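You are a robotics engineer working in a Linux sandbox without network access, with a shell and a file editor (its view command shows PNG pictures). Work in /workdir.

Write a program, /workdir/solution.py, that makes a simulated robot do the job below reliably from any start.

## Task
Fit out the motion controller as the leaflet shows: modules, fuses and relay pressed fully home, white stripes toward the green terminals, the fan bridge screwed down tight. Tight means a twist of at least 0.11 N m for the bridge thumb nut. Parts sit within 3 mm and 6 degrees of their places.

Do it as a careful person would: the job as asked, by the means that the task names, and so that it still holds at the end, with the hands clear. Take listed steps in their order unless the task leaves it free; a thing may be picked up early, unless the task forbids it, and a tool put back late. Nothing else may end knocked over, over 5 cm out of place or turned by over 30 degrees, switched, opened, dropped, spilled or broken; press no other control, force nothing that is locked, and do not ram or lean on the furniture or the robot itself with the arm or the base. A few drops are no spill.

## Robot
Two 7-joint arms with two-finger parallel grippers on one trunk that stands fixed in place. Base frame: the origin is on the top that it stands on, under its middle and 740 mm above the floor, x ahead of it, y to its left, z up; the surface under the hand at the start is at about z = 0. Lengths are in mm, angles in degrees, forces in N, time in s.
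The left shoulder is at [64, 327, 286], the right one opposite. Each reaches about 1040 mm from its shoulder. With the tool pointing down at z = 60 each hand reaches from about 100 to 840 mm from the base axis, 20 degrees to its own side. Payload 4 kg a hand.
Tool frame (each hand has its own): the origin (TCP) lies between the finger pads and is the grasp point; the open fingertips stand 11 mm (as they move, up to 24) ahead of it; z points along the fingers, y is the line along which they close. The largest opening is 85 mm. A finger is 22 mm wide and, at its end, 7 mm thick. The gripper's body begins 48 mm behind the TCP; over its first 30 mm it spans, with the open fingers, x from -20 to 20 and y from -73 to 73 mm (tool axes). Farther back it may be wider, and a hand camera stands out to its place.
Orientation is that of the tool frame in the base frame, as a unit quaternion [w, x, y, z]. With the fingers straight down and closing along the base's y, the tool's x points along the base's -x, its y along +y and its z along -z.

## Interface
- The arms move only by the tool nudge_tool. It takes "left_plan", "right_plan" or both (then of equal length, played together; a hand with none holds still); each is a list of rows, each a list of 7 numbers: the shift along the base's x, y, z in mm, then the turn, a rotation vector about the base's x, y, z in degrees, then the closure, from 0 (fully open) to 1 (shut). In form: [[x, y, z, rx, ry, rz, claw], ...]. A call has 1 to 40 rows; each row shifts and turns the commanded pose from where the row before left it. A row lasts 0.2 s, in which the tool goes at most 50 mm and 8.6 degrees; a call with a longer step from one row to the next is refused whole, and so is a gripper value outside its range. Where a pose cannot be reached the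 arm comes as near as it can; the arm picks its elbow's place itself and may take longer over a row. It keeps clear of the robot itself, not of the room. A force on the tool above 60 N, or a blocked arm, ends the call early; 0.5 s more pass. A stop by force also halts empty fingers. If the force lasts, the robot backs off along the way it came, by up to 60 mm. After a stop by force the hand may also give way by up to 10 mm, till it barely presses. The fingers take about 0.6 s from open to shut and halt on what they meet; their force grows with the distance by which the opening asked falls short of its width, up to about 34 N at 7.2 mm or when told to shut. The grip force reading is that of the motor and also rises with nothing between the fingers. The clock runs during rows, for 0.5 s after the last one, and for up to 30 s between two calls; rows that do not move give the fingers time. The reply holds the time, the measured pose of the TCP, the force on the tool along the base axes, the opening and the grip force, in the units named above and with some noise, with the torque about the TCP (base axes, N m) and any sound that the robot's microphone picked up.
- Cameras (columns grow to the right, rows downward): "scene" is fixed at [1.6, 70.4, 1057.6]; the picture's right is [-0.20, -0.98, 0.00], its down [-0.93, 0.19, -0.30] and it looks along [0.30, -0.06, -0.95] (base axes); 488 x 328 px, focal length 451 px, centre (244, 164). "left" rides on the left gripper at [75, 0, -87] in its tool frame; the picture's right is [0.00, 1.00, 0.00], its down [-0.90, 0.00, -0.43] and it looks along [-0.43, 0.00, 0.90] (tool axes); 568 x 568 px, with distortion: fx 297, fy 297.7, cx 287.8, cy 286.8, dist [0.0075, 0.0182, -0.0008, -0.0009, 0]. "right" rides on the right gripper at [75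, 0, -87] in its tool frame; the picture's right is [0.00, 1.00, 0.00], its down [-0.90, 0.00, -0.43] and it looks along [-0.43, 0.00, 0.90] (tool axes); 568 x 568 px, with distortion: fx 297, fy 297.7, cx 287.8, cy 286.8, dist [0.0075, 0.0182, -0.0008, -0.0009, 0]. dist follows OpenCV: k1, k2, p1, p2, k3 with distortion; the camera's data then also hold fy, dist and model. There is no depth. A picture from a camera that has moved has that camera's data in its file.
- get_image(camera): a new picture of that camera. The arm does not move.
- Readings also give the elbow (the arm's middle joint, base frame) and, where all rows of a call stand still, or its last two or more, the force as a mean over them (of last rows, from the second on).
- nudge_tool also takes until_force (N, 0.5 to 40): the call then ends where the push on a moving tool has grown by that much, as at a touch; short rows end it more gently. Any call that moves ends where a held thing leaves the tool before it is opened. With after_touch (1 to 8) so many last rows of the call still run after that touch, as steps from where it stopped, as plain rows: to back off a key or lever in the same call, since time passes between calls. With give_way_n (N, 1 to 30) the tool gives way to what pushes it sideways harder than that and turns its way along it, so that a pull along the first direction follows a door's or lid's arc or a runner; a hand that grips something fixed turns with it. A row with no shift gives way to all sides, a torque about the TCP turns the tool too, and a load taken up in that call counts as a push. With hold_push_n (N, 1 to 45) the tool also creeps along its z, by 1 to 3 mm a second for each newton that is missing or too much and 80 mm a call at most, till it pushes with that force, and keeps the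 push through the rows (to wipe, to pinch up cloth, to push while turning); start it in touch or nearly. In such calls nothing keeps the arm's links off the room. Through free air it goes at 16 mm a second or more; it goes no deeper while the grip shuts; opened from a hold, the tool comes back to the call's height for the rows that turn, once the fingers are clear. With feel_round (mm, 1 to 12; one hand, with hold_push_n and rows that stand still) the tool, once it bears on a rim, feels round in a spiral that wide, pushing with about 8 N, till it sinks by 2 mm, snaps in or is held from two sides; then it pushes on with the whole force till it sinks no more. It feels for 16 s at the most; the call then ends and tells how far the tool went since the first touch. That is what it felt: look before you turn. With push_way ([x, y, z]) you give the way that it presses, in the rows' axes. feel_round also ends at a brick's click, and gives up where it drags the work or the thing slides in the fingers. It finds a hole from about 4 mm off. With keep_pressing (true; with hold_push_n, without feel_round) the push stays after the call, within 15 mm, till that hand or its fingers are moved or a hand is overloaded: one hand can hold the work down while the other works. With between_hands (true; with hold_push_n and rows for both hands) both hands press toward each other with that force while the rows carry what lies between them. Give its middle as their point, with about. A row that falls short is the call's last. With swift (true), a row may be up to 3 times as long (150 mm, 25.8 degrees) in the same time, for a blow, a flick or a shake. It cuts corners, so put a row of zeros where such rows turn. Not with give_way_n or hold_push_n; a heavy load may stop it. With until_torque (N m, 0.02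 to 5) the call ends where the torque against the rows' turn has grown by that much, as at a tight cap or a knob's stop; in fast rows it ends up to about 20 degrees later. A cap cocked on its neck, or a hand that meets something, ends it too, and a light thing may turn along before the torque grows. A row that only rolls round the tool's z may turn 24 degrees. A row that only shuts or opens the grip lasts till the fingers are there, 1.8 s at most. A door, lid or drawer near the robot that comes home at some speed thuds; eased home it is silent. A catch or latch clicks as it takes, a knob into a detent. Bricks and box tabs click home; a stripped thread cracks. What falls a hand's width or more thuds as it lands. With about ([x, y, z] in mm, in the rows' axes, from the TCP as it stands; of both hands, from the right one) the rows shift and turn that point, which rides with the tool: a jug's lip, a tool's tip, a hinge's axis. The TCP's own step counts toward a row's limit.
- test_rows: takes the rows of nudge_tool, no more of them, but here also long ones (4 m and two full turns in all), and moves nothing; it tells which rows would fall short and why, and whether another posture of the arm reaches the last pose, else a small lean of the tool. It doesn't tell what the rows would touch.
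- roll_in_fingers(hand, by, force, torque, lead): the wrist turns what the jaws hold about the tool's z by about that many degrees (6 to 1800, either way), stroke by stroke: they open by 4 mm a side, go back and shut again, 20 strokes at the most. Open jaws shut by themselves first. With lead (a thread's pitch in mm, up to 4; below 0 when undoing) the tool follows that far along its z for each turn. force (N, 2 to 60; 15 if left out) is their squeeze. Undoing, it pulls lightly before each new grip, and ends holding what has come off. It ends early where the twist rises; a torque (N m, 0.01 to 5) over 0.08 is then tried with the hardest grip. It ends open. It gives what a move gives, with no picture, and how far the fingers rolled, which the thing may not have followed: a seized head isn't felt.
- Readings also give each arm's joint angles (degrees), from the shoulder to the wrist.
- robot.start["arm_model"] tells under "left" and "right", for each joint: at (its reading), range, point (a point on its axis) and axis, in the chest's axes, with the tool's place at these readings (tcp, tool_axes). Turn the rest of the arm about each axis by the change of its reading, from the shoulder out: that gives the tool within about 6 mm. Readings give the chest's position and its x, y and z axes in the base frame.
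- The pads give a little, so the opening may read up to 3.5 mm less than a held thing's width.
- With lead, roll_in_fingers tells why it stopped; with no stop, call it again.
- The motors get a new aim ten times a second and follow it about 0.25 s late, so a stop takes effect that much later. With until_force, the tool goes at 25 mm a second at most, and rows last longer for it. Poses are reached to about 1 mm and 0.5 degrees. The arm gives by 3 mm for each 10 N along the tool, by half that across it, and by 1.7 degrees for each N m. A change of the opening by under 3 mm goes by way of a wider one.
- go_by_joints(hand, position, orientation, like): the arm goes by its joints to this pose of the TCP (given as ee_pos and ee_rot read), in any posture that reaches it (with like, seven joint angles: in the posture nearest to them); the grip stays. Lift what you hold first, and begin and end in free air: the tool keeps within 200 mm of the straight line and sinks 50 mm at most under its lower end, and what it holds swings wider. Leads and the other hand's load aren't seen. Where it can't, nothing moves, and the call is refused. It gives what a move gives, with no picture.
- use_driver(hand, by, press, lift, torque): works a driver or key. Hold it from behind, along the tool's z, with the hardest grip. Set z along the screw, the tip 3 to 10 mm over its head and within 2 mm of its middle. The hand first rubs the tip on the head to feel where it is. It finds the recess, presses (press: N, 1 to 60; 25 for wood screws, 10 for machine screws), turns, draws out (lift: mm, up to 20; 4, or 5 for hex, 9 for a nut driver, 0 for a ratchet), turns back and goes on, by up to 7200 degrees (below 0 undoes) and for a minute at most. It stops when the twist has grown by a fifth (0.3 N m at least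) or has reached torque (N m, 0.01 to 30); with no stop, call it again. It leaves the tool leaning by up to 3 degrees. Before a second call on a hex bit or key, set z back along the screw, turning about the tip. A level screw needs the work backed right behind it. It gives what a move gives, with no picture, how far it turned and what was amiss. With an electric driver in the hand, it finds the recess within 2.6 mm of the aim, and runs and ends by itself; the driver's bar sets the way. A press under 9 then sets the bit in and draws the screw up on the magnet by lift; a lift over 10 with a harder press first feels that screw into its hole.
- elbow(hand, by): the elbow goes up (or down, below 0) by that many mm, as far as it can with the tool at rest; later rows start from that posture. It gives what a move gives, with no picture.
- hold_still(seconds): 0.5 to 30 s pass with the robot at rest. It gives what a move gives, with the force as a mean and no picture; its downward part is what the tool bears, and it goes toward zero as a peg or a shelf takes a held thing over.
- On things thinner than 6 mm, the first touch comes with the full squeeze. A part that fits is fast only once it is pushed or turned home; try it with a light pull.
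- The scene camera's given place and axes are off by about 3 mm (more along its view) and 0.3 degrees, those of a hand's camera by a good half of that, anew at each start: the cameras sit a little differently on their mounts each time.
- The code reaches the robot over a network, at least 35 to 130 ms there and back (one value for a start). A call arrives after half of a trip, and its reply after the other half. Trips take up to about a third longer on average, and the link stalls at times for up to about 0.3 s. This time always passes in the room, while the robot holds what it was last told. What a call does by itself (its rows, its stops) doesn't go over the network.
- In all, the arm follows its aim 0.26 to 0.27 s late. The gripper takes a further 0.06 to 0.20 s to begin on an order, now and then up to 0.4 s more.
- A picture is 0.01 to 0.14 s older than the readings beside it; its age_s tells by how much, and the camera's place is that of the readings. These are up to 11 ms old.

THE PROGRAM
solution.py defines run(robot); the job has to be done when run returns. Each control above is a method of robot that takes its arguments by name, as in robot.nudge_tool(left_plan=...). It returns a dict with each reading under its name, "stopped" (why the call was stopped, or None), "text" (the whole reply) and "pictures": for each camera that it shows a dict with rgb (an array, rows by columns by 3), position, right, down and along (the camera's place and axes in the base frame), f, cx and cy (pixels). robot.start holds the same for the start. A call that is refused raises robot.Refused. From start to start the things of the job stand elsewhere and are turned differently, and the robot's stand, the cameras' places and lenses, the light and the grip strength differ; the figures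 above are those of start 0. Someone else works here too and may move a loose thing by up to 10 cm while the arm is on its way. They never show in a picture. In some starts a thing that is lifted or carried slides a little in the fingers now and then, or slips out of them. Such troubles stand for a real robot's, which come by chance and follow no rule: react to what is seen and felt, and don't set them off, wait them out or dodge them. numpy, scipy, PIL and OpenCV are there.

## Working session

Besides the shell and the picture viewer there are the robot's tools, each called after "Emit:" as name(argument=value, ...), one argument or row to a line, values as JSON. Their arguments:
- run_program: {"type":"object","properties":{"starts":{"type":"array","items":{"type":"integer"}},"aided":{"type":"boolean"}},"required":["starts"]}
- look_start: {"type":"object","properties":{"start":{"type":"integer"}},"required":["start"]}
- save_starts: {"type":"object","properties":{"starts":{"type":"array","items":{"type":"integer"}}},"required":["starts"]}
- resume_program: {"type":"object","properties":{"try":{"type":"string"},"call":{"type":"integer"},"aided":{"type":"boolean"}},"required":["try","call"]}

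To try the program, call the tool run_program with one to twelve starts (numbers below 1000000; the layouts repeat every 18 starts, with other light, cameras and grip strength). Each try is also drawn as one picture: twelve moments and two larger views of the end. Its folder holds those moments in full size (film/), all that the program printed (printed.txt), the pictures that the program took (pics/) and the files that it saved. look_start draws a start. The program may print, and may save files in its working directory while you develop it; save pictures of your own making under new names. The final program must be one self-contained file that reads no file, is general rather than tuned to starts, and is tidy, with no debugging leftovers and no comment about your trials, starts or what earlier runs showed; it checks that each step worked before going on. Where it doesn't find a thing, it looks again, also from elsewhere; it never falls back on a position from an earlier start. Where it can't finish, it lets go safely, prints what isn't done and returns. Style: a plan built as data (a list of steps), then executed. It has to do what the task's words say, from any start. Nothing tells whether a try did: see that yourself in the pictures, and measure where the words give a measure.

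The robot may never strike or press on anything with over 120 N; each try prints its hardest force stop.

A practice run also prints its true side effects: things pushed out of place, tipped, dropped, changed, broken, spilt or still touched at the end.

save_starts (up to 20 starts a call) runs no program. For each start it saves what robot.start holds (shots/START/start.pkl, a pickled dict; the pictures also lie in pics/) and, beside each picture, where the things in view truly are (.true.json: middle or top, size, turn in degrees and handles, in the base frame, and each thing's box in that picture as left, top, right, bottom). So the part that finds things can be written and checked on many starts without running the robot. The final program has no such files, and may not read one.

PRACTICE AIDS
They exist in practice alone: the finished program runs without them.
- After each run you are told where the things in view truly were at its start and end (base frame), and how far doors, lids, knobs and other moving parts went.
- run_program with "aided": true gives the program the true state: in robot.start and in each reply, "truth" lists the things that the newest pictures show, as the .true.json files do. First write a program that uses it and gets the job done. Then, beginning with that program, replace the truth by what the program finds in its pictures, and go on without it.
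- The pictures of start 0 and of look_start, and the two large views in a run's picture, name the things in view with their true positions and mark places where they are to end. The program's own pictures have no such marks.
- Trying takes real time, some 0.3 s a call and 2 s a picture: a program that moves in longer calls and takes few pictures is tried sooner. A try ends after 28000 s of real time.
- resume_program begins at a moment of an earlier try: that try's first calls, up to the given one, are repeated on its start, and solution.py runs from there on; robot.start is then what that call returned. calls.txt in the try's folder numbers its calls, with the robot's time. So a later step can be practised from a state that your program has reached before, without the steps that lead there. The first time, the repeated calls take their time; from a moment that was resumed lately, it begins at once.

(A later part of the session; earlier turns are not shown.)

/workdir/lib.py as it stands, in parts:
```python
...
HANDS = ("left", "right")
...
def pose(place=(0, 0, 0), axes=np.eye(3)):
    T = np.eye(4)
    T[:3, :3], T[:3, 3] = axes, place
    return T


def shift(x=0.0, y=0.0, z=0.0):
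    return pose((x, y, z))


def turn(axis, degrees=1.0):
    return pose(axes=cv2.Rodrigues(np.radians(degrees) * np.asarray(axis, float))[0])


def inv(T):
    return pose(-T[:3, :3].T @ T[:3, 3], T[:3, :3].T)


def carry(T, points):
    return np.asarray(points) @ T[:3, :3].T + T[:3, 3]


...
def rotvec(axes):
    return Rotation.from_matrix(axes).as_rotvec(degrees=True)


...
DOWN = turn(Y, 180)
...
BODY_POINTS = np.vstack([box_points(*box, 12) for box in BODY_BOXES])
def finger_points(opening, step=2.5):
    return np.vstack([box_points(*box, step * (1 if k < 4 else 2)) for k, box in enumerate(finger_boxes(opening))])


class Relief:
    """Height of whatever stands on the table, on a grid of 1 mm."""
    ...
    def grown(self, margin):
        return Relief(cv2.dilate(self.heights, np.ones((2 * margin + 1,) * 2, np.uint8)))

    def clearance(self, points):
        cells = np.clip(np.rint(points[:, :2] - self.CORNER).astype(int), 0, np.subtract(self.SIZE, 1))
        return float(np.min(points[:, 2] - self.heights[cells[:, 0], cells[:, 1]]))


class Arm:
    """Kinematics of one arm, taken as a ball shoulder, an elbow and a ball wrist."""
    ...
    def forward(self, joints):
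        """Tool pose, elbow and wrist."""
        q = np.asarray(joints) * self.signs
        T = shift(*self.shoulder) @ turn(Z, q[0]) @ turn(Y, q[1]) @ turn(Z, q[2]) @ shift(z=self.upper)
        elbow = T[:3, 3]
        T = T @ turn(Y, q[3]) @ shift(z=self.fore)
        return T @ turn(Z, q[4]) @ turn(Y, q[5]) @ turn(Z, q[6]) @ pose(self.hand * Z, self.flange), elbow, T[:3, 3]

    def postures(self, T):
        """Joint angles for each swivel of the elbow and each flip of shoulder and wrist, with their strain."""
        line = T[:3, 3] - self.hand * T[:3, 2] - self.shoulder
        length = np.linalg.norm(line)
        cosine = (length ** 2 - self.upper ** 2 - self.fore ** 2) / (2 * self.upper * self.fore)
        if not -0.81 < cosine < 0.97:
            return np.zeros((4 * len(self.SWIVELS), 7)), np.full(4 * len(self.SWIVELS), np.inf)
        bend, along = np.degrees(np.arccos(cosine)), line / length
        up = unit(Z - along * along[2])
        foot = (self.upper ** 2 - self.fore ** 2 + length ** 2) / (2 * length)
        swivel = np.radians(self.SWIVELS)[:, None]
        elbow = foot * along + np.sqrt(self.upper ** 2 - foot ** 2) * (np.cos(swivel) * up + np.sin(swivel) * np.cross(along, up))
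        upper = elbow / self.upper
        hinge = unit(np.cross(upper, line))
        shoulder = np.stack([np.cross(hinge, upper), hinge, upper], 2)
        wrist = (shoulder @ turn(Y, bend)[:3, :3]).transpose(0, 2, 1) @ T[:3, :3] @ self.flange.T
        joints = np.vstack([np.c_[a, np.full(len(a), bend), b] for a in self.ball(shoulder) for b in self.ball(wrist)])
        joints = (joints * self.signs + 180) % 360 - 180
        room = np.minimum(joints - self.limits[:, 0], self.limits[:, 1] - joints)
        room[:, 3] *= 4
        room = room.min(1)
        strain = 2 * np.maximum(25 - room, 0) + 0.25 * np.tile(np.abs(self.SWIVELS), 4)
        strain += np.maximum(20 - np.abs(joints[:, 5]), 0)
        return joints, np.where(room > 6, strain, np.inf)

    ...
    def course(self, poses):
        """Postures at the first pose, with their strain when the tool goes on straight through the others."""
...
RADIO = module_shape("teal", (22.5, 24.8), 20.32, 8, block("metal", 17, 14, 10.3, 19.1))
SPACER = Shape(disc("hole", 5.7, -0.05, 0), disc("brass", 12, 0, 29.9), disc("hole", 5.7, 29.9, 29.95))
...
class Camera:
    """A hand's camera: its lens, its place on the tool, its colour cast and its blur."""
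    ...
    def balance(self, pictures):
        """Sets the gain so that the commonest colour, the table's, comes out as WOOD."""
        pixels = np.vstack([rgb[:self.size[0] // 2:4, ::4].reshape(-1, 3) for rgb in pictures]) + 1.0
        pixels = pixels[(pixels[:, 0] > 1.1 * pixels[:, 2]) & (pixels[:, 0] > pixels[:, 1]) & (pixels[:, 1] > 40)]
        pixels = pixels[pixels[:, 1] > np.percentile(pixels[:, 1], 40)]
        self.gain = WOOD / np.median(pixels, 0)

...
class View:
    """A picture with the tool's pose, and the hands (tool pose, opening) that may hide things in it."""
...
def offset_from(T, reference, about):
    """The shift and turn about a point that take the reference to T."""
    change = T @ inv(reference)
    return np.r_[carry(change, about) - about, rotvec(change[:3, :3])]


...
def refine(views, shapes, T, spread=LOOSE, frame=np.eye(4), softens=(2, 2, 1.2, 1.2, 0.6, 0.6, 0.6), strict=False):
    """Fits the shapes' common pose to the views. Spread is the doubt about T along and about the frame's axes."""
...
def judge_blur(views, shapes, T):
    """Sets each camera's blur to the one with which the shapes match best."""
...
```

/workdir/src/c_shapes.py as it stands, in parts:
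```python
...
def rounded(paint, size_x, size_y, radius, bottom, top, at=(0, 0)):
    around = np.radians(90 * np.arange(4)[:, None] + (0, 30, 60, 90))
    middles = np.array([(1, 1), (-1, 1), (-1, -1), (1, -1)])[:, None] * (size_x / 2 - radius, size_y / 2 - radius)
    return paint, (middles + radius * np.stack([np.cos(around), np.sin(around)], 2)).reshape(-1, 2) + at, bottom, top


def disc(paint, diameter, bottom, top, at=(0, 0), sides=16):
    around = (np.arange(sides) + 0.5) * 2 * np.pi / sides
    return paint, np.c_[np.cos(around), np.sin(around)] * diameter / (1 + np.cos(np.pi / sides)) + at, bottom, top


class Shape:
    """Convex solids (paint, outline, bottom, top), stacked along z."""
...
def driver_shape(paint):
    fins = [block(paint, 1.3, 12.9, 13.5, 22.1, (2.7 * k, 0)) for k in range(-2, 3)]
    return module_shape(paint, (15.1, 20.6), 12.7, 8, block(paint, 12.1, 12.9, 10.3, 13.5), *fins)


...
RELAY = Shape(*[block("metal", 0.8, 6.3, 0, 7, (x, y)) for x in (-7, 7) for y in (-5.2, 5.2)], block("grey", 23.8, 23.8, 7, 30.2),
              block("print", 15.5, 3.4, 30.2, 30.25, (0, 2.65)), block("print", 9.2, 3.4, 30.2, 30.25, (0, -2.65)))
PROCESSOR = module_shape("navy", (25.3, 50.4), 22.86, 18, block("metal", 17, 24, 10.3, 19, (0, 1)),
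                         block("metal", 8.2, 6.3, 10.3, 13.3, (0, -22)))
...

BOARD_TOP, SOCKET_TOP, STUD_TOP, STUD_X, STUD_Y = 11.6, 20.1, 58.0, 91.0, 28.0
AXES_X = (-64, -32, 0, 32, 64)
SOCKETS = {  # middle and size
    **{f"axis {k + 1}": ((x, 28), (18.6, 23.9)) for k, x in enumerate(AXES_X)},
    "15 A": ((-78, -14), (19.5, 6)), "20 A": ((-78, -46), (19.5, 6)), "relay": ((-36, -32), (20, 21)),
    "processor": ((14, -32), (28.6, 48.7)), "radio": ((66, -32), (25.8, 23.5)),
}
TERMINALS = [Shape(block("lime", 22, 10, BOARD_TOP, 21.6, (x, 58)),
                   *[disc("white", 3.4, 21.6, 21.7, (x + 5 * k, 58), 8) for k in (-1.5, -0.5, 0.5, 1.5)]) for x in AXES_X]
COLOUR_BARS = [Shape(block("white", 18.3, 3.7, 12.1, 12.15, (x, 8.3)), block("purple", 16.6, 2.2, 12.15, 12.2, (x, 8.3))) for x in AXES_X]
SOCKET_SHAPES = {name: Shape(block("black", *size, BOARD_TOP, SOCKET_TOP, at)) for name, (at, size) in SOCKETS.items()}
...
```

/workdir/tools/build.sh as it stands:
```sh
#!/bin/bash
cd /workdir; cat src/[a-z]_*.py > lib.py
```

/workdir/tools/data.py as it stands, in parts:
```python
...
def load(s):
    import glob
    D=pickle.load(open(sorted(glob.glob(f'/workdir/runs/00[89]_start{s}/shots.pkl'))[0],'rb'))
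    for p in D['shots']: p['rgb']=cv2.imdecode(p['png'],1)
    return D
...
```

View /workdir/tmp/m3.png

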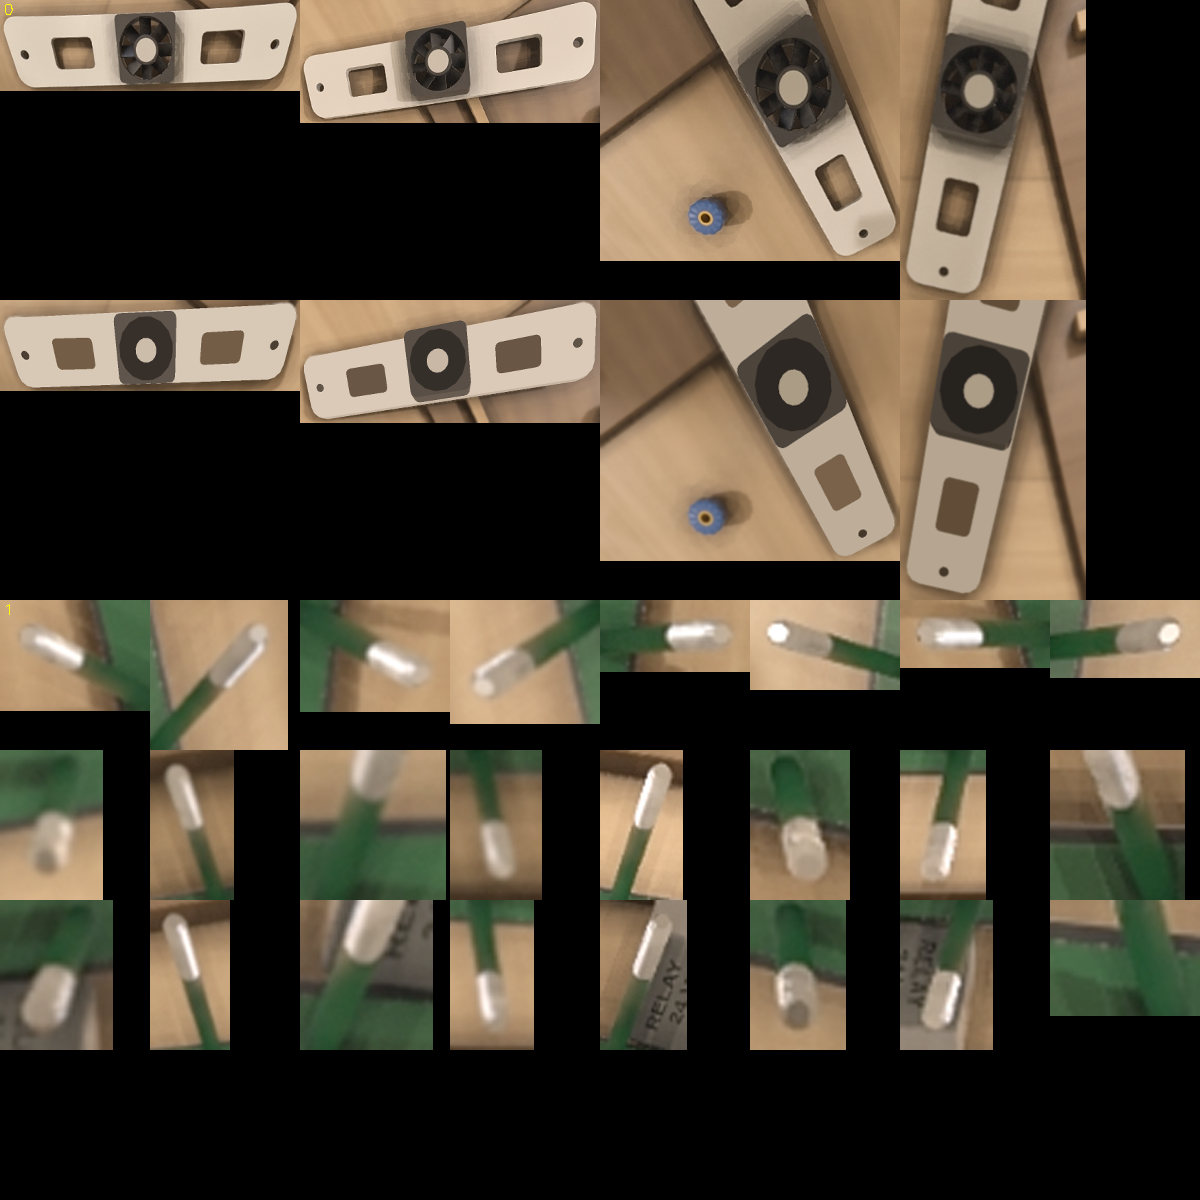

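```bash
cd /workdir && python3 - <<'E'
p='src/c_shapes.py';s=open(p).read()
s=s.replace('''
BOARD_TOP, SOCKET_TOP, STUD_TOP, STUD_X, STUD_Y = 11.6, 20.1, 58.0, 91.0, 28.0''','''BRIDGE = Shape(rounded("white", 204, 43.8, 9, 0, 4), *[rounded("walnut", 29.5, 19.6, 3, 4, 4.05, (x, 0)) for x in (-55, 55)],
               *[disc("hole", 5.6, 4, 4.05, (x, 0)) for x in (-92, 92)], rounded("black", 40.6, 40.6, 4, 4.05, 14.9),
               disc("black", 37, 14.9, 14.95), disc("white", 14.2, 14.95, 15))

BOARD_TOP, SOCKET_TOP, STUD_TOP, STUD_X, STUD_Y = 11.6, 20.1, 58.0, 92.0, 28.0''')
open(p,'w').write(s)
p='src/b_arms.py';s=open(p).read()
s=s.replace('''        room[:, 3] *= 4
''','''        room[:, 3] *= 4
        room[:, 4] = np.minimum(room[:, 4], 145 - np.abs(joints[:, 4]))
''')
open(p,'w').write(s)
E
python3 -c "
import pickle
s=pickle.load(open('shots/0/start.pkl','rb'))
print(s['arm_model']['left']['range']);print(s.keys())
"
cat > tmp/rig1.py <<'E'
import sys;sys.path.insert(0,'/workdir')
from lib import *
import pickle
np.set_printoptions(suppress=True,linewidth=160,precision=2)
MARKS=TERMINALS+COLOUR_BARS+list(SOCKET_SHAPES.values())
class Rig:
    def __init__(self, robot):
        self.robot, self.now = robot, robot.start
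        st=pickle.load(open('/workdir/shots/0/start.pkl','rb')) if 'arm_model' not in robot.start else robot.start
        self.arms = {h: Arm(st["arm_model"][h], st["chest position"]) for h in HANDS}
        self.aim = {h: self.tool(h) for h in HANDS}
        self.claw = dict.fromkeys(HANDS, 0.0)
        self.relief = Relief(); self.relief.heights[:]=45
        for x in range(530,740,10): self.relief.heights[x+150:,:]=max(45,min(280,(x-520)*1.7))
        self.relief=self.relief.grown(10)
        self.cams={};self.truth=robot.start.get('truth');self.log=[]
    def tool(self, hand):
        w, *xyz = self.now[hand + "_ee_rot"]
        return pose(self.now[hand + "_ee_pos"], Rotation.from_quat([*xyz, w]).as_matrix())
    def joints(self, hand): return np.array(self.now[hand + "_joint angles"])
    def force(self,hand): return np.array(self.now.get(hand+'_mean force') or self.now[hand+'_wrist_force'])
    def err(self,hand,T): return offset_from(self.tool(hand),T,T[:3,3])
    def move(self,hand,T,rest=1,step=45,claw=None,**kw):
        if claw is not None: self.claw[hand]=claw
        d=T[:3,3]-self.aim[hand][:3,3];r=rotvec(T[:3,:3]@self.aim[hand][:3,:3].T)
        n=int(max(np.linalg.norm(d)/step,np.linalg.norm(r)/8))+1
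        self.now=self.robot.nudge_tool(**{hand+'_plan':[[*d/n,*r/n,self.claw[hand]]]*n+[[0]*6+[self.claw[hand]]]*rest},**kw)
        self.aim[hand]=T if not self.now['stopped'] else self.tool(hand)
        return self.now['stopped']
    def grip(self,hand,opening):
        self.move(hand,self.aim[hand],claw=1-opening/85,rest=0)
    def settle(self,hand,T,n=3,tol=.15,say=False):
        for k in range(n):
            e=self.err(hand,T)
            if say: print('   settle',e)
            if np.linalg.norm(e[:3])<tol and np.linalg.norm(e[3:])<.15: break
            self.aim[hand]=self.tool(hand);self.move(hand,T,rest=2)
        self.aim[hand]=T
    def safe(self,hand,a,b):
        P=np.vstack([BODY_POINTS[::5],finger_points(85,12)])
        A=self.arms[hand]
        return min(self.relief.clearance(carry(A.forward(a+(b-a)*t)[0],P)) for t in np.linspace(0,1,12)[1:-1])>0
    def travel(self,hand,options):
        A=self.arms[hand];q0=self.joints(hand);c=[]
        for extra,poses in options:
            q,s=A.course(poses);s=s+extra+0.15*np.abs(q-q0).max(1)
            c+=[(s[k],q[k],poses) for k in np.argsort(s)[:3] if np.isfinite(s[k])]
        c.sort(key=lambda t:t[0])
        for s,q,poses in c[:25]:
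            if not self.safe(hand,q0,q): continue
            x,y,z,w=Rotation.from_matrix(poses[0][:3,:3]).as_quat()
            try: self.now=self.robot.go_by_joints(hand=hand,position=poses[0][:3,3].tolist(),orientation=[w,x,y,z],like=q.tolist())
            except self.robot.Refused as e: print('REF',q0,q.round(),e);continue
            self.aim[hand]=poses[0]
            if self.now['stopped']: print('STOP',self.now['stopped'])
            return poses
        print('NOWAY',hand,len(c),options[0][1][0][:3,3]);return None
    def look(self,hand,tag=''):
        r=self.robot.get_image(camera=hand);p=r['pictures'][hand];self.seen=r.get('truth')
        if hand not in self.cams: self.cams[hand]=Camera(p);self.cams[hand].balance([p['rgb']])
        hands=[(self.tool(h),self.now[h+'_width']) for h in HANDS]
        self.log.append(dict({k:v for k,v in p.items() if k!='rgb'},png=cv2.imencode('.png',p['rgb'])[1],tag=tag,hand=hand,tool=self.tool(hand),hands=hands,width=self.now[hand+'_width'],truth=self.seen))
        return View(self.cams[hand],p['rgb'],self.tool(hand),hands)
    def park(self,h):
        if self.tool(h)[2,3]<110: self.move(h,shift(z=115-self.tool(h)[2,3])@self.aim[h])
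        self.travel(h,[(0,[shift(330,(480 if h=='left' else -480),260)@turn(Z,a)@DOWN]) for a in range(0,360,30)])
    def calibrate(self,hands):
        t=[t for t in self.truth if 'motion' in t['name']][0];B=t['centre'];V=[]
        for h in hands:
            self.park('left' if h=='right' else 'right');s=1 if h=='left' else -1
            for yaw,lean in((80,25),(170,-10),(-90,5),(0,-15)):
                if self.travel(h,[(abs(d)+3*abs(l-lean),[shift(B[0],B[1],20)@turn(Z,s*yaw+d)@turn(Y,l)@DOWN@shift(-35,0,-105)]) for d in(0,20,-20,40,-40,60,-60) for l in(lean,0,-lean)]): V.append(self.look(h,'board'))
        T=calibrate(V,MARKS,shift(B[0],B[1],0)@turn(Z,t['yaw']));judge_blur(V,TERMINALS[::2],T)
        self.board=T
    def save(self):
        pickle.dump(dict(shots=self.log,truth=self.truth,board=self.board,cal={h:(c.mount,c.blur,c.gain) for h,c in self.cams.items()}),open('shots.pkl','wb'))
    def true(self,name,shape,k=0):
        t=[t for t in self.truth if t['name']==name][k]
        T=shift(*t['centre'])@turn(Z,t['yaw'])@shift(*-shape.centre);T[2,3]=t['foot_top_z'][0];return T
E
cat > tmp/e1.py <<'E'
def run(robot):
    g=Rig(robot);h='left';g.calibrate([h])
    try:
      for name,shape,sock,w,tipz in(('red driver module',driver_shape('red'),'axis 1',12.1,12),('relay',RELAY,'relay',24,16),('processor module',PROCESSOR,'processor',17,11.5)):
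        P=g.true(name,shape);print('==',name)
        Gs=[shift(z=tipz+24.2)@turn(Z,a)@DOWN for a in(90,-90)]
        poses=g.travel(h,[(0,[P@G@shift(-40,0,-75),P@G]) for G in Gs]);G=inv(P)@poses[1]
        print('after travel',g.err(h,poses[0]))
        v=g.look(h,name);P=refine([v],[shape],P,(3,3,.01,.01,.01,5))
        g.move(h,P@G@shift(0,0,-25),claw=1-(w+12)/85,rest=0);print('move',g.err(h,g.aim[h]))
        for k in range(2): g.now=robot.hold_still(seconds=.5);print('still',g.err(h,g.aim[h]))
        g.settle(h,g.aim[h],say=True)
        v2=g.look(h,name);P2=refine([v,v2],[shape],P,(3,3,.01,.01,.01,5));print('second look',offset_from(P2,P,P[:3,3]));P=P2
        g.move(h,P@G,until_force=4);print('down',g.err(h,P@G),g.now['stopped'])
        g.grip(h,0);print('grip',g.now[h+'_width'],g.now[h+'_gripper_force'],g.force(h),g.err(h,P@G))
        I=inv(g.tool(h))@P
        g.move(h,shift(z=90)@g.aim[h]);v=g.look(h,'held '+name)
        Q=refine([v],[shape],g.tool(h)@I,(1,1,.3,2,2,2));print('in hand',inv(Q)[:3,:3]@offset_from(Q,g.tool(h)@I,Q[:3,3])[:3],inv(Q)[:3,:3]@offset_from(Q,g.tool(h)@I,Q[:3,3])[3:])
        I=inv(g.tool(h))@Q;print((inv(I))[:3,3],offset_from(inv(I),G,G[:3,3]))
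        S=g.board@shift(*SOCKETS[sock][0],SOCKET_TOP)
        g.travel(h,[(0,[shift(z=60)@S@inv(I),S@inv(I)])]);g.look(h,'over '+name)
        g.move(h,shift(z=2)@S@inv(I));
        for dx,dy in((0,0),(.7,0),(1.4,0),(-1.4,0),(0,1),(0,2),(0,0)):
            A=S@shift(dx,dy,2)@inv(I);g.move(h,A,rest=2);g.settle(h,A)
            f0=g.force(h);g.move(h,shift(z=-8)@A,step=1,until_force=3,rest=2)
            print(dx,dy,'->',(inv(S)@g.tool(h)@I)[:3,3],S[:3,:3].T@(g.force(h)-f0),bool(g.now['stopped']))
        for k in range(10):
            g.move(h,shift(z=-1.5)@g.aim[h],rest=2);f=S[:3,:3].T@(g.force(h)-f0)
            print('push',(inv(S)@g.tool(h)@I)[:3,3],f,[l for l in g.now['text'].split('\n') if 'sound' in l or 'click' in l or 'hear' in l])
            if f[2]>30: break
        g.look(h,'pushed '+name)
        g.aim[h]=g.tool(h) if 0 else g.aim[h]
        g.move(h,shift(z=f[2]*.3)@g.aim[h]);g.grip(h,w+10);g.move(h,shift(z=80)@g.aim[h]);g.look(h,'done '+name);print([t for t in g.seen if t['name']==name])
    finally: g.save()
E
tools/build.sh; cat tmp/rig1.py tmp/e1.py > solution.py
```

```text
[[-175.0, 175.0], [-126.0, 126.0], [-175.0, 175.0], [2.0, 145.0], [-175.0, 175.0], [-117.0, 117.0], [-175.0, 175.0]]
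dict_keys(['stopped', 'text', 'time_s', 'left_ee_pos', 'left_ee_rot', 'left_wrist_force', 'left_torque', 'left_width', 'left_gripper_force', 'left_joint angles', 'left_elbow', 'right_ee_pos', 'right_ee_rot', 'right_wrist_force', 'right_torque', 'right_width', 'right_gripper_force', 'right_joint angles', 'right_elbow', 'chest position', 'chest axes', 'pictures', 'arm_model'])
```

Emit:
run_program(
  starts=[0],
  aided=true,
)

```text
start 0: the program crashed; ended at 118 s after 75 calls; force stops 0; side effects: none; picture: runs/009_start0/film.png
truly, at the start (base frame, mm): motion controller middle [303.0, 44.0, 29.0], turned -177.0 degrees; brass spacer middle [466.0, 53.0, 15.0], turned -88.0 degrees; brass spacer middle [418.0, -168.0, 23.0], turned -166.0 degrees; fan bridge middle [388.0, -303.0, 12.0], turned -148.0 degrees; red driver module middle [347.0, 171.0, 11.0], turned -174.0 degrees; purple driver module middle [445.0, 103.0, 11.0], turned -149.0 degrees; red driver module middle [459.0, 173.0, 11.0], turned -95.0 degrees; purple driver module middle [178.0, 371.0, 11.0], turned 111.0 degrees; purple driver module middle [466.0, 14.0, 11.0], turned 164.0 degrees; blue fuse middle [366.0, 246.0, 11.0], turned -56.0 degrees; yellow fuse middle [410.0, 435.0, 3.0], turned 139.0 degrees; relay middle [227.0, 429.0, 15.0], turned -58.0 degrees; processor module middle [467.0, 271.0, 10.0], turned 165.0 degrees; radio module middle [237.0, 145.0, 10.0], turned 73.0 degrees; bridge thumb nut middle [201.0, -78.0, 8.0], turned 173.0 degrees; bridge thumb nut middle [333.0, -81.0, 10.0], turned -20.0 degrees
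truly, at the end (base frame, mm): motion controller middle [303.0, 44.0, 29.0], turned -177.0 degrees; brass spacer middle [466.0, 53.0, 15.0], turned -88.0 degrees; brass spacer middle [418.0, -168.0, 23.0], turned -166.0 degrees; fan bridge middle [388.0, -303.0, 12.0], turned -148.0 degrees; red driver module middle [368.0, 19.0, 25.0], turned -177.0 degrees; purple driver module middle [445.0, 103.0, 11.0], turned -149.0 degrees; red driver module middle [459.0, 173.0, 11.0], turned -95.0 degrees; purple driver module middle [466.0, 14.0, 11.0], turned 164.0 degrees; blue fuse middle [366.0, 246.0, 11.0], turned -56.0 degrees; radio module middle [237.0, 145.0, 10.0], turned 73.0 degrees; bridge thumb nut middle [201.0, -78.0, 8.0], turned 173.0 degrees; bridge thumb nut middle [333.0, -81.0, 10.0], turned -20.0 degrees; fan parts board middle [348.0, -175.0, 10.0], turned -90.0 degrees; controller leaflet middle [609.0, 99.0, 133.0], turned -89.0 degrees; module board middle [338.0, 290.0, 8.0], turned -90.0 degrees
== red driver module
after travel [-0.28  0.08 -0.1   0.07  0.25  0.  ]
move [ 0.54  0.18 -0.5   0.17 -0.15  0.04]
still [ 0.54  0.28 -0.6   0.17 -0.15  0.04]
still [ 0.54  0.18 -0.6   0.17 -0.15  0.04]
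   settle [ 0.54  0.18 -0.6   0.17 -0.15  0.04]
   settle [-0.56  0.38  0.7  -0.32 -0.01  0.04]
   settle [ 0.24 -0.62 -0.6   0.31  0.34  0.04]
second look [-0.06 -0.02 -0.   -0.   -0.    0.31]
down [ 0.4  -0.    0.7  -0.32 -0.01 -0.27] None
grip 11.7 33.6 [-0.18  0.08  0.67] [ 0.4  -0.    1.   -0.32 -0.01 -0.27]
in hand [-0.62  0.61  0.03] [ 0.34  0.67 -0.61]
[-0.2  -0.35 37.17] [-0.2  -0.35  0.97 -0.01 -0.68  0.34]
0 0 -> [ 0.08 -0.08  1.39] [-1.79  0.02 -0.05] True
0.7 0 -> [ 0.37 -0.41 -0.41] [0.79 0.19 0.43] True
1.4 0 -> [ 0.7   1.23 -0.11] [-0.94 -0.24  0.56] True
-1.4 0 -> [-1.09 -0.77  0.29] [ 0.43 -0.94  0.62] True
0 1 -> [ 0.14  0.7  -0.02] [ 1.6  -0.26 -0.78] True
0 2 -> [ 0.27  1.2  -0.21] [ 0.72 -0.86  1.07] True
0 0 -> [ 0.2   0.22 -0.81] [-0.05  0.56 -0.95] True
push [ 0.25  0.17 -0.81] [1.24 1.71 2.06] []
push [ 0.2   0.12 -1.01] [2.48 1.59 4.7 ] []
push [ 0.11  0.32 -1.51] [2.49 0.18 6.78] []
push [-0.09  0.24 -2.51] [ 2.99 -0.45  8.13] []
push [ 0.02  0.43 -4.71] [ 3.12 -0.4   8.21] []
push [ 0.11  0.12 -6.21] [2.74 1.22 8.07] ['heard: snap']
push [ 0.1   0.12 -6.31] [ 2.2  -0.74 11.32] []
push [ 0.15  0.18 -6.41] [ 2.8   0.16 13.5 ] []
push [ 0.05  0.18 -6.51] [ 3.61  0.79 17.25] []
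push [ 0.1   0.13 -6.51] [ 3.93 -0.72 19.65] []
[{'name': 'red driver module', 'centre': [368.0, 19.0, 25.0], 'size': [16.0, 21.0, 22.0], 'yaw': -177.0, 'tilt': 1, 'foot_top_z': [14.0, 36.0]}, {'name': 'red driver module', 'centre': [459.0, 173.0, 11.0], 'size': [16.0, 21.0, 22.0], 'yaw': -95.0, 'tilt': 0, 'foot_top_z': [0.0, 23.0]}]
== relay
NOWAY left 0 [260.92 450.2  115.2 ]
Traceback (most recent call last):
  File "solution.py", line 86, in run
    poses=g.travel(h,[(0,[P@G@shift(-40,0,-75),P@G]) for G in Gs]);G=inv(P)@poses[1]
                                                                            ~~~~~^^^
TypeError: 'NoneType' object is not subscriptable
```

```bash
cd /workdir && sed -n '18,26p;60,75p' runs/009_start0/calls.txt | cut -c1-220
cat > tmp/e2.py <<'E'
def run(robot):
    g=Rig(robot);h='left';rng=np.random.default_rng(0)
    T=shift(350,150,120)@turn(Z,30)@DOWN
    g.travel(h,[(0,[T])]);print('travel',g.err(h,T));print(g.now['text'])
    for k in range(3): g.move(h,T,rest=1);print('zero',g.err(h,T),g.force(h))
    for k in range(3):
        T=shift(*rng.normal(0,15,3))@T;g.move(h,T,rest=0);print('far',g.err(h,T),g.force(h))
        for j in range(2): g.move(h,T,rest=1);print('  zero',g.err(h,T),g.force(h))
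    for rest in (0,4):
      for k in range(3):
        T=shift(*rng.normal(0,15,3))@T;g.move(h,T,rest=rest);print('far rest',rest,g.err(h,T),g.force(h))
    for k in range(3):
        T=shift(*rng.normal(0,15,3))@T;g.move(h,T,rest=1,step=3);print('slow',g.err(h,T),g.force(h))
    for k in range(8):
        T=shift(x=.3 if k<4 else -.3)@T;g.move(h,T,rest=0);print('tiny',g.err(h,T),g.force(h),g.joints(h))
    for k in range(6):
        T=shift(z=-2)@T;g.move(h,T,rest=2);print('down',g.err(h,T),g.force(h))
    for uf in (1.5,2,3,4):
      for step in (1,4):
        T0=T;g.move(h,shift(z=-20)@T,step=step,until_force=uf);print('uf',uf,step,bool(g.now['stopped']),g.err(h,T));g.move(h,T)
    print(g.now['text'])
E
cat tmp/rig1.py tmp/e2.py > solution.py
```

```text
18 49.5 s get_image
19 51.5 s nudge_tool
20 52.7 s nudge_tool
21 54.1 s nudge_tool
22 54.1 s get_image
23 56.5 s go_by_joints
24 56.5 s get_image
25 57.8 s nudge_tool
26 59.0 s nudge_tool
60 102.3 s nudge_tool
61 103.5 s nudge_tool
62 104.7 s nudge_tool
63 105.9 s nudge_tool
64 107.1 s nudge_tool
65 108.3 s nudge_tool
66 109.5 s nudge_tool
67 110.7 s nudge_tool
68 111.9 s nudge_tool
69 113.0 s nudge_tool
70 114.2 s nudge_tool
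71 114.3 s get_image
72 115.4 s nudge_tool
73 116.8 s nudge_tool
74 118.0 s nudge_tool
75 118.1 s get_image
```

Emit:
run_program(
  starts=[0],
)

```text
start 0: the program ran to its end; ended at 78 s after 52 calls; force stops 0; side effects: none; picture: runs/010_start0/film.png
truly, at the start (base frame, mm): motion controller middle [303.0, 44.0, 29.0], turned -177.0 degrees; brass spacer middle [466.0, 53.0, 15.0], turned -88.0 degrees; brass spacer middle [418.0, -168.0, 23.0], turned -166.0 degrees; fan bridge middle [388.0, -303.0, 12.0], turned -148.0 degrees; red driver module middle [347.0, 171.0, 11.0], turned -174.0 degrees; purple driver module middle [445.0, 103.0, 11.0], turned -149.0 degrees; red driver module middle [459.0, 173.0, 11.0], turned -95.0 degrees; purple driver module middle [178.0, 371.0, 11.0], turned 111.0 degrees; purple driver module middle [466.0, 14.0, 11.0], turned 164.0 degrees; blue fuse middle [366.0, 246.0, 11.0], turned -56.0 degrees; yellow fuse middle [410.0, 435.0, 3.0], turned 139.0 degrees; relay middle [227.0, 429.0, 15.0], turned -58.0 degrees; processor module middle [467.0, 271.0, 10.0], turned 165.0 degrees; radio module middle [237.0, 145.0, 10.0], turned 73.0 degrees; bridge thumb nut middle [201.0, -78.0, 8.0], turned 173.0 degrees; bridge thumb nut middle [333.0, -81.0, 10.0], turned -20.0 degrees
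truly, at the end (base frame, mm): motion controller middle [303.0, 44.0, 29.0], turned -177.0 degrees; brass spacer middle [466.0, 53.0, 15.0], turned -88.0 degrees; brass spacer middle [418.0, -168.0, 23.0], turned -166.0 degrees; fan bridge middle [388.0, -303.0, 12.0], turned -148.0 degrees; red driver module middle [347.0, 171.0, 11.0], turned -174.0 degrees; purple driver module middle [445.0, 103.0, 11.0], turned -149.0 degrees; red driver module middle [459.0, 173.0, 11.0], turned -95.0 degrees; purple driver module middle [466.0, 14.0, 11.0], turned 164.0 degrees; blue fuse middle [366.0, 246.0, 11.0], turned -56.0 degrees; yellow fuse middle [410.0, 435.0, 3.0], turned 139.0 degrees; relay middle [227.0, 429.0, 15.0], turned -58.0 degrees; processor module middle [467.0, 271.0, 10.0], turned 165.0 degrees; radio module middle [237.0, 145.0, 10.0], turned 73.0 degrees; bridge thumb nut middle [201.0, -78.0, 8.0], turned 173.0 degrees; bridge thumb nut middle [333.0, -81.0, 10.0], turned -20.0 degrees; module board middle [338.0, 290.0, 8.0], turned -90.0 degrees
 -0.17  0.19 -0.09] [-0.4 -0.2  0.6]
slow [ 0.66  0.42  0.5  -0.17  0.19 -0.09] [ 0.1 -0.7 -0.1]
tiny [ 0.16  0.52  0.3  -0.17  0.19 -0.09] [0.3 0.2 1.1] [ 50.2  23.   18.6 125.1 -13.5  33.7 128.4]
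tiny [ 0.86  0.32  0.1  -0.17  0.19 -0.09] [ 0.  -0.5 -0.1] [ 50.   23.1  18.6 125.  -13.5  33.8 128.5]
tiny [ 0.46  0.32  0.2  -0.17  0.19 -0.09] [ 0.1 -0.2  0.3] [ 50.   23.1  18.6 125.  -13.5  33.8 128.5]
tiny [ 0.16  0.32  0.2  -0.17  0.19 -0.09] [-0.9  0.2 -0.7] [ 50.   23.1  18.6 125.  -13.5  33.8 128.5]
tiny [ 0.46  0.32  0.2  -0.17  0.19 -0.09] [0.1 0.3 0.1] [ 50.   23.1  18.6 125.  -13.5  33.8 128.5]
tiny [ 0.86  0.32  0.2  -0.17  0.19 -0.09] [-0.6 -0.3  0.8] [ 50.   23.1  18.6 125.  -13.5  33.8 128.5]
tiny [ 0.06  0.32  0.1  -0.17  0.19 -0.09] [-0.7 -0.3  0.1] [ 50.1  23.   18.6 125.1 -13.4  33.7 128.4]
tiny [ 0.56  0.22  0.2  -0.17  0.19 -0.09] [0.5 0.7 0.3] [ 50.1  23.   18.6 125.1 -13.4  33.7 128.4]
down [ 0.56  0.32 -0.3  -0.28  0.16 -0.09] [-0.23 -0.01  0.62]
down [ 0.56  0.22  0.2  -0.17  0.19 -0.09] [-0.23 -0.05  0.3 ]
down [ 0.36  0.02  0.2  -0.17  0.19 -0.09] [ 0.09  0.36 -0.19]
down [ 0.36  0.12  0.   -0.17  0.19 -0.09] [-0.25  0.07  0.35]
down [ 0.06  0.12 -0.2  -0.28  0.16 -0.09] [-0.03 -0.3  -0.31]
down [ 0.26  0.12 -0.1  -0.17  0.19 -0.09] [ 0.13  0.35 -0.33]
uf 1.5 1 False [  0.36   0.02 -21.3   -0.17   0.19  -0.09]
uf 1.5 4 False [  0.16   0.42 -20.3    0.11   0.03   0.02]
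uf 2 1 False [ -0.34  -0.08 -21.8    0.14  -0.08  -0.09]
uf 2 4 False [  0.06   1.22 -21.5    0.14  -0.08   0.02]
uf 3 1 False [  0.06   0.72 -22.7    0.14  -0.08   0.02]
uf 3 4 False [  0.36   0.22 -22.5    0.14  -0.08   0.02]
uf 4 1 False [  0.16   0.62 -22.9    0.14  -0.08   0.02]
uf 4 4 False [  1.06   1.22 -23.1    0.14  -0.08   0.02]
time_s: 77.8
left_ee_pos: [329.2, 135.9, 85.4]
left_ee_rot: [0.001, -0.258, 0.966, 0.0]
left_wrist_force: [0.6, 0.0, -0.1]
left_torque: [-0.01, 0.01, 0.0]
left_width: 85.1
left_gripper_force: 0.0
left_joint angles: [49.6, 25.1, 18.2, 126.1, -14.9, 30.7, 129.9]
left_elbow: [181.7, 197.0, 667.7]
right_ee_pos: [452.9, -80.8, 271.9]
right_ee_rot: [0.0, 0.0, 1.0, 0.0]
right_wrist_force: [-0.3, -0.9, 0.7]
right_torque: [0.0, 0.03, -0.02]
right_width: 85.3
right_gripper_force: 0.0
right_joint angles: [13.7, 25.8, -28.6, 83.2, 12.5, 74.1, 136.7]
right_elbow: [237.4, -293.9, 667.5]
left joints allow a turn about the tool's z of: [130.0, -360.0]
chest position: [0.0, 0.1, 285.9]
chest axes: [[1.0, 0.0, 0.0], [0.0, 1.0, 0.0], [0.0, 0.0, 1.0]]
```

```bash
cd /workdir && grep -E '^(travel|zero|far|  zero|slow)' runs/010_start0/printed.txt; grep -n -i 'heard\|sound' -r runs/009_start0/*.txt | head -3; ls runs/009_start0
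```

```text
travel [ 0.1   0.1  -0.2  -0.2   0.3  -0.09]
zero [ 0.3  -0.    0.2  -0.17  0.19 -0.09] [-0.06  0.04 -0.21]
zero [ 0.3  -0.    0.2  -0.17  0.19 -0.09] [-0.14 -0.28 -0.21]
zero [ 0.3  -0.    0.2  -0.17  0.19 -0.09] [-0.06 -0.09 -0.17]
far [-0.09 -0.72  0.69 -0.17  0.19 -0.09] [-0.3 -0.4 -0.1]
  zero [-0.29 -0.72  0.29 -0.17  0.19 -0.09] [ 0.04 -0.13  0.18]
  zero [-0.29 -0.72  0.39 -0.17  0.19 -0.09] [0.08 0.05 0.07]
far [ 0.34 -0.48  0.27 -0.17  0.19 -0.09] [ 0.3 -0.3  0.4]
  zero [ 0.34 -0.28  0.07 -0.17  0.19 -0.09] [ 0.13  0.06 -0.17]
  zero [ 0.34 -0.28  0.07 -0.17  0.19 -0.09] [-0.05  0.14  0.15]
far [ 0.48 -0.39 -0.67 -0.31  0.27 -0.09] [ 0.5 -0.1  0.4]
  zero [ 0.48 -0.49 -0.37 -0.17  0.19 -0.09] [-0.02 -0.36  0.06]
  zero [ 0.48 -0.49 -0.47 -0.17  0.19 -0.09] [ 0.21 -0.01 -0.02]
far rest 0 [-0.04  0.16 -0.99 -0.14  0.08 -0.09] [-0.7  0.   0.6]
far rest 0 [-1.76  0.04 -0.31 -0.17  0.19 -0.09] [-0.4 -0.9 -0.8]
far rest 0 [-1.88  0.31  0.44 -0.17  0.19 -0.09] [ 0.6 -0.1  1.1]
far rest 4 [-1.75 -0.33  1.07 -0.17  0.19 -0.09] [0.07 0.01 0.01]
far rest 4 [-1.05  1.45  0.39 -0.17  0.19 -0.09] [0.07 0.18 0.13]
far rest 4 [-0.8   1.24  0.25 -0.17  0.19 -0.09] [ 0.36 -0.05 -0.22]
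slow [ 0.32  0.6   0.24 -0.17  0.19 -0.09] [-0.6  0.4  0.2]
slow [ 0.87  0.34 -0.07 -0.17  0.19 -0.09] [-0.4 -0.2  0.6]
slow [ 0.66  0.42  0.5  -0.17  0.19 -0.09] [ 0.1 -0.7 -0.1]
runs/009_start0/printed.txt:26:push [ 0.11  0.12 -6.21] [2.74 1.22 8.07] ['heard: snap']
calls.txt
film
film.png
pics
printed.txt
shots.pkl
solution.py
```

```bash
cd /workdir && cat > tmp/e3.py <<'E'
def heard(g): return [l for l in g.now['text'].split('\n') if not l.startswith(('left','right','chest','time_s'))]
def creep(g,h,T,heights=(8,5,2),say=''):
    es=[]
    for k,z in enumerate(heights):
        A=shift(z=z)@T
        g.aim[h]=pose(g.tool(h)[:3,3],g.aim[h][:3,:3]);g.move(h,A,rest=1);es.append(g.err(h,A)[:3])
    if say: print(say,*es,g.err(h,A)[3:])
def run(robot):
    g=Rig(robot);g.calibrate(HANDS);rng=np.random.default_rng(int(g.truth[0]['centre'][0]))
    R,Pu=driver_shape('red'),driver_shape('purple')
    jobs=[('red driver module',0,R,'axis 1',12.1,12),('purple driver module',0,Pu,'axis 2',12.1,12),('red driver module',1,R,'axis 3',12.1,12),('purple driver module',1,Pu,'axis 4',12.1,12),('purple driver module',2,Pu,'axis 5',12.1,12),
      ('relay',0,RELAY,'relay',24,16),('radio module',0,RADIO,'radio',17,11.5),('processor module',0,PROCESSOR,'processor',17,11.5),
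      ('brass spacer',0,SPACER,-1,12,17),('brass spacer',1,SPACER,1,12,17)]
    last='right'
    try:
      for name,k,shape,sock,w,tipz in jobs:
        ts=[t for t in g.truth if t['name']==name]
        if len(ts)<=k or ts[k]['tilt']>1: continue
        P=g.true(name,shape,k);spacer=shape is SPACER
        S=g.board@(shift(sock*STUD_X,STUD_Y,STUD_TOP) if spacer else shift(*SOCKETS[sock][0],SOCKET_TOP))
        Gs=[shift(z=tipz+24.2)@turn(Z,a)@DOWN for a in((0,180) if spacer else (90,-90))]
        if spacer: P=pose(P[:3,3],S[:3,:3])
        best=None
        for h in HANDS:
            for G in Gs:
                c=g.arms[h].course([P@G@shift(-20,0,-75),P@G])[1].min()+g.arms[h].course([shift(z=60)@S@G,S@G])[1].min()
                if np.isfinite(c) and(best is None or c<best[0]): best=(c,h,G)
        if not best: continue
        _,h,G=best;print('==',name,h)
        if h!=last: g.park(last)
        last=h
        if not g.travel(h,[(0,[P@G@shift(-20,0,-75),P@G])]): continue
        v=g.look(h,name);P=refine([v],[shape],P,(3,3,.01,.01,.01,.01 if spacer else 5))
        g.move(h,P@G@shift(0,0,-20),claw=1-(w+10)/85);creep(g,h,P@G,(10,0),'pick')
        g.grip(h,0);I=inv(g.tool(h))@P;print('grip',g.now[h+'_width'],g.force(h))
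        g.move(h,shift(z=90)@g.aim[h]);v=g.look(h,'held '+name)
        Q=refine([v],[shape],g.tool(h)@I,(1,1,.3,.5,.5,2));I=inv(g.tool(h))@Q;print('in hand',offset_from(inv(I),G,G[:3,3]))
        if not g.travel(h,[(0,[shift(z=50)@S@inv(I),S@inv(I)])]): break
        off=rng.choice([0,.6,1.2,1.8])*np.array([(1,0,0),(0,1,0),(-1,0,0),(0,-1,0)])[rng.integers(4)]
        creep(g,h,S@shift(*off)@inv(I),say='place');f0=g.force(h)
        def where(tag): print(tag,(inv(S)@g.tool(h)@I)[:3,3],S[:3,:3].T@(g.force(h)-f0),heard(g))
        where('off %s'%off)
        for dz in(3,3,4) if not spacer else (3,3,3):
            g.move(h,shift(z=-dz)@g.aim[h],rest=2,step=2);where('  plain')
        if (inv(S)@g.tool(h)@I)[2,3]>-2:
            g.aim[h]=g.aim[h];g.move(h,shift(z=6)@g.aim[h]);
            g.now=robot.nudge_tool(**{h+'_plan':[[0]*6+[1]]*5},hold_push_n=18,feel_round=3);where('  feel');g.aim[h]=g.tool(h)
        if spacer:
            g.aim[h]=g.tool(h);g.move(h,S@shift(z=-48)@inv(I),until_force=5,step=5);where('  down')
        else:
            g.now=robot.nudge_tool(**{h+'_plan':[[0]*6+[1]]*8},hold_push_n=25);where('  press');g.aim[h]=g.tool(h)
        g.grip(h,w+8);where('  open');g.aim[h]=g.tool(h);g.move(h,shift(z=90)@g.aim[h]);g.look(h,'done '+name)
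        print('  truth',[(carry(inv(g.board),t['centre']),t['tilt']) for t in g.seen if t['name']==name and np.linalg.norm(t['centre'][:2]-S[:2,3])<15])
      g.park(last)
    finally: g.save()
E
cat tmp/rig1.py tmp/e3.py > solution.py
```

```text
(no output)
```

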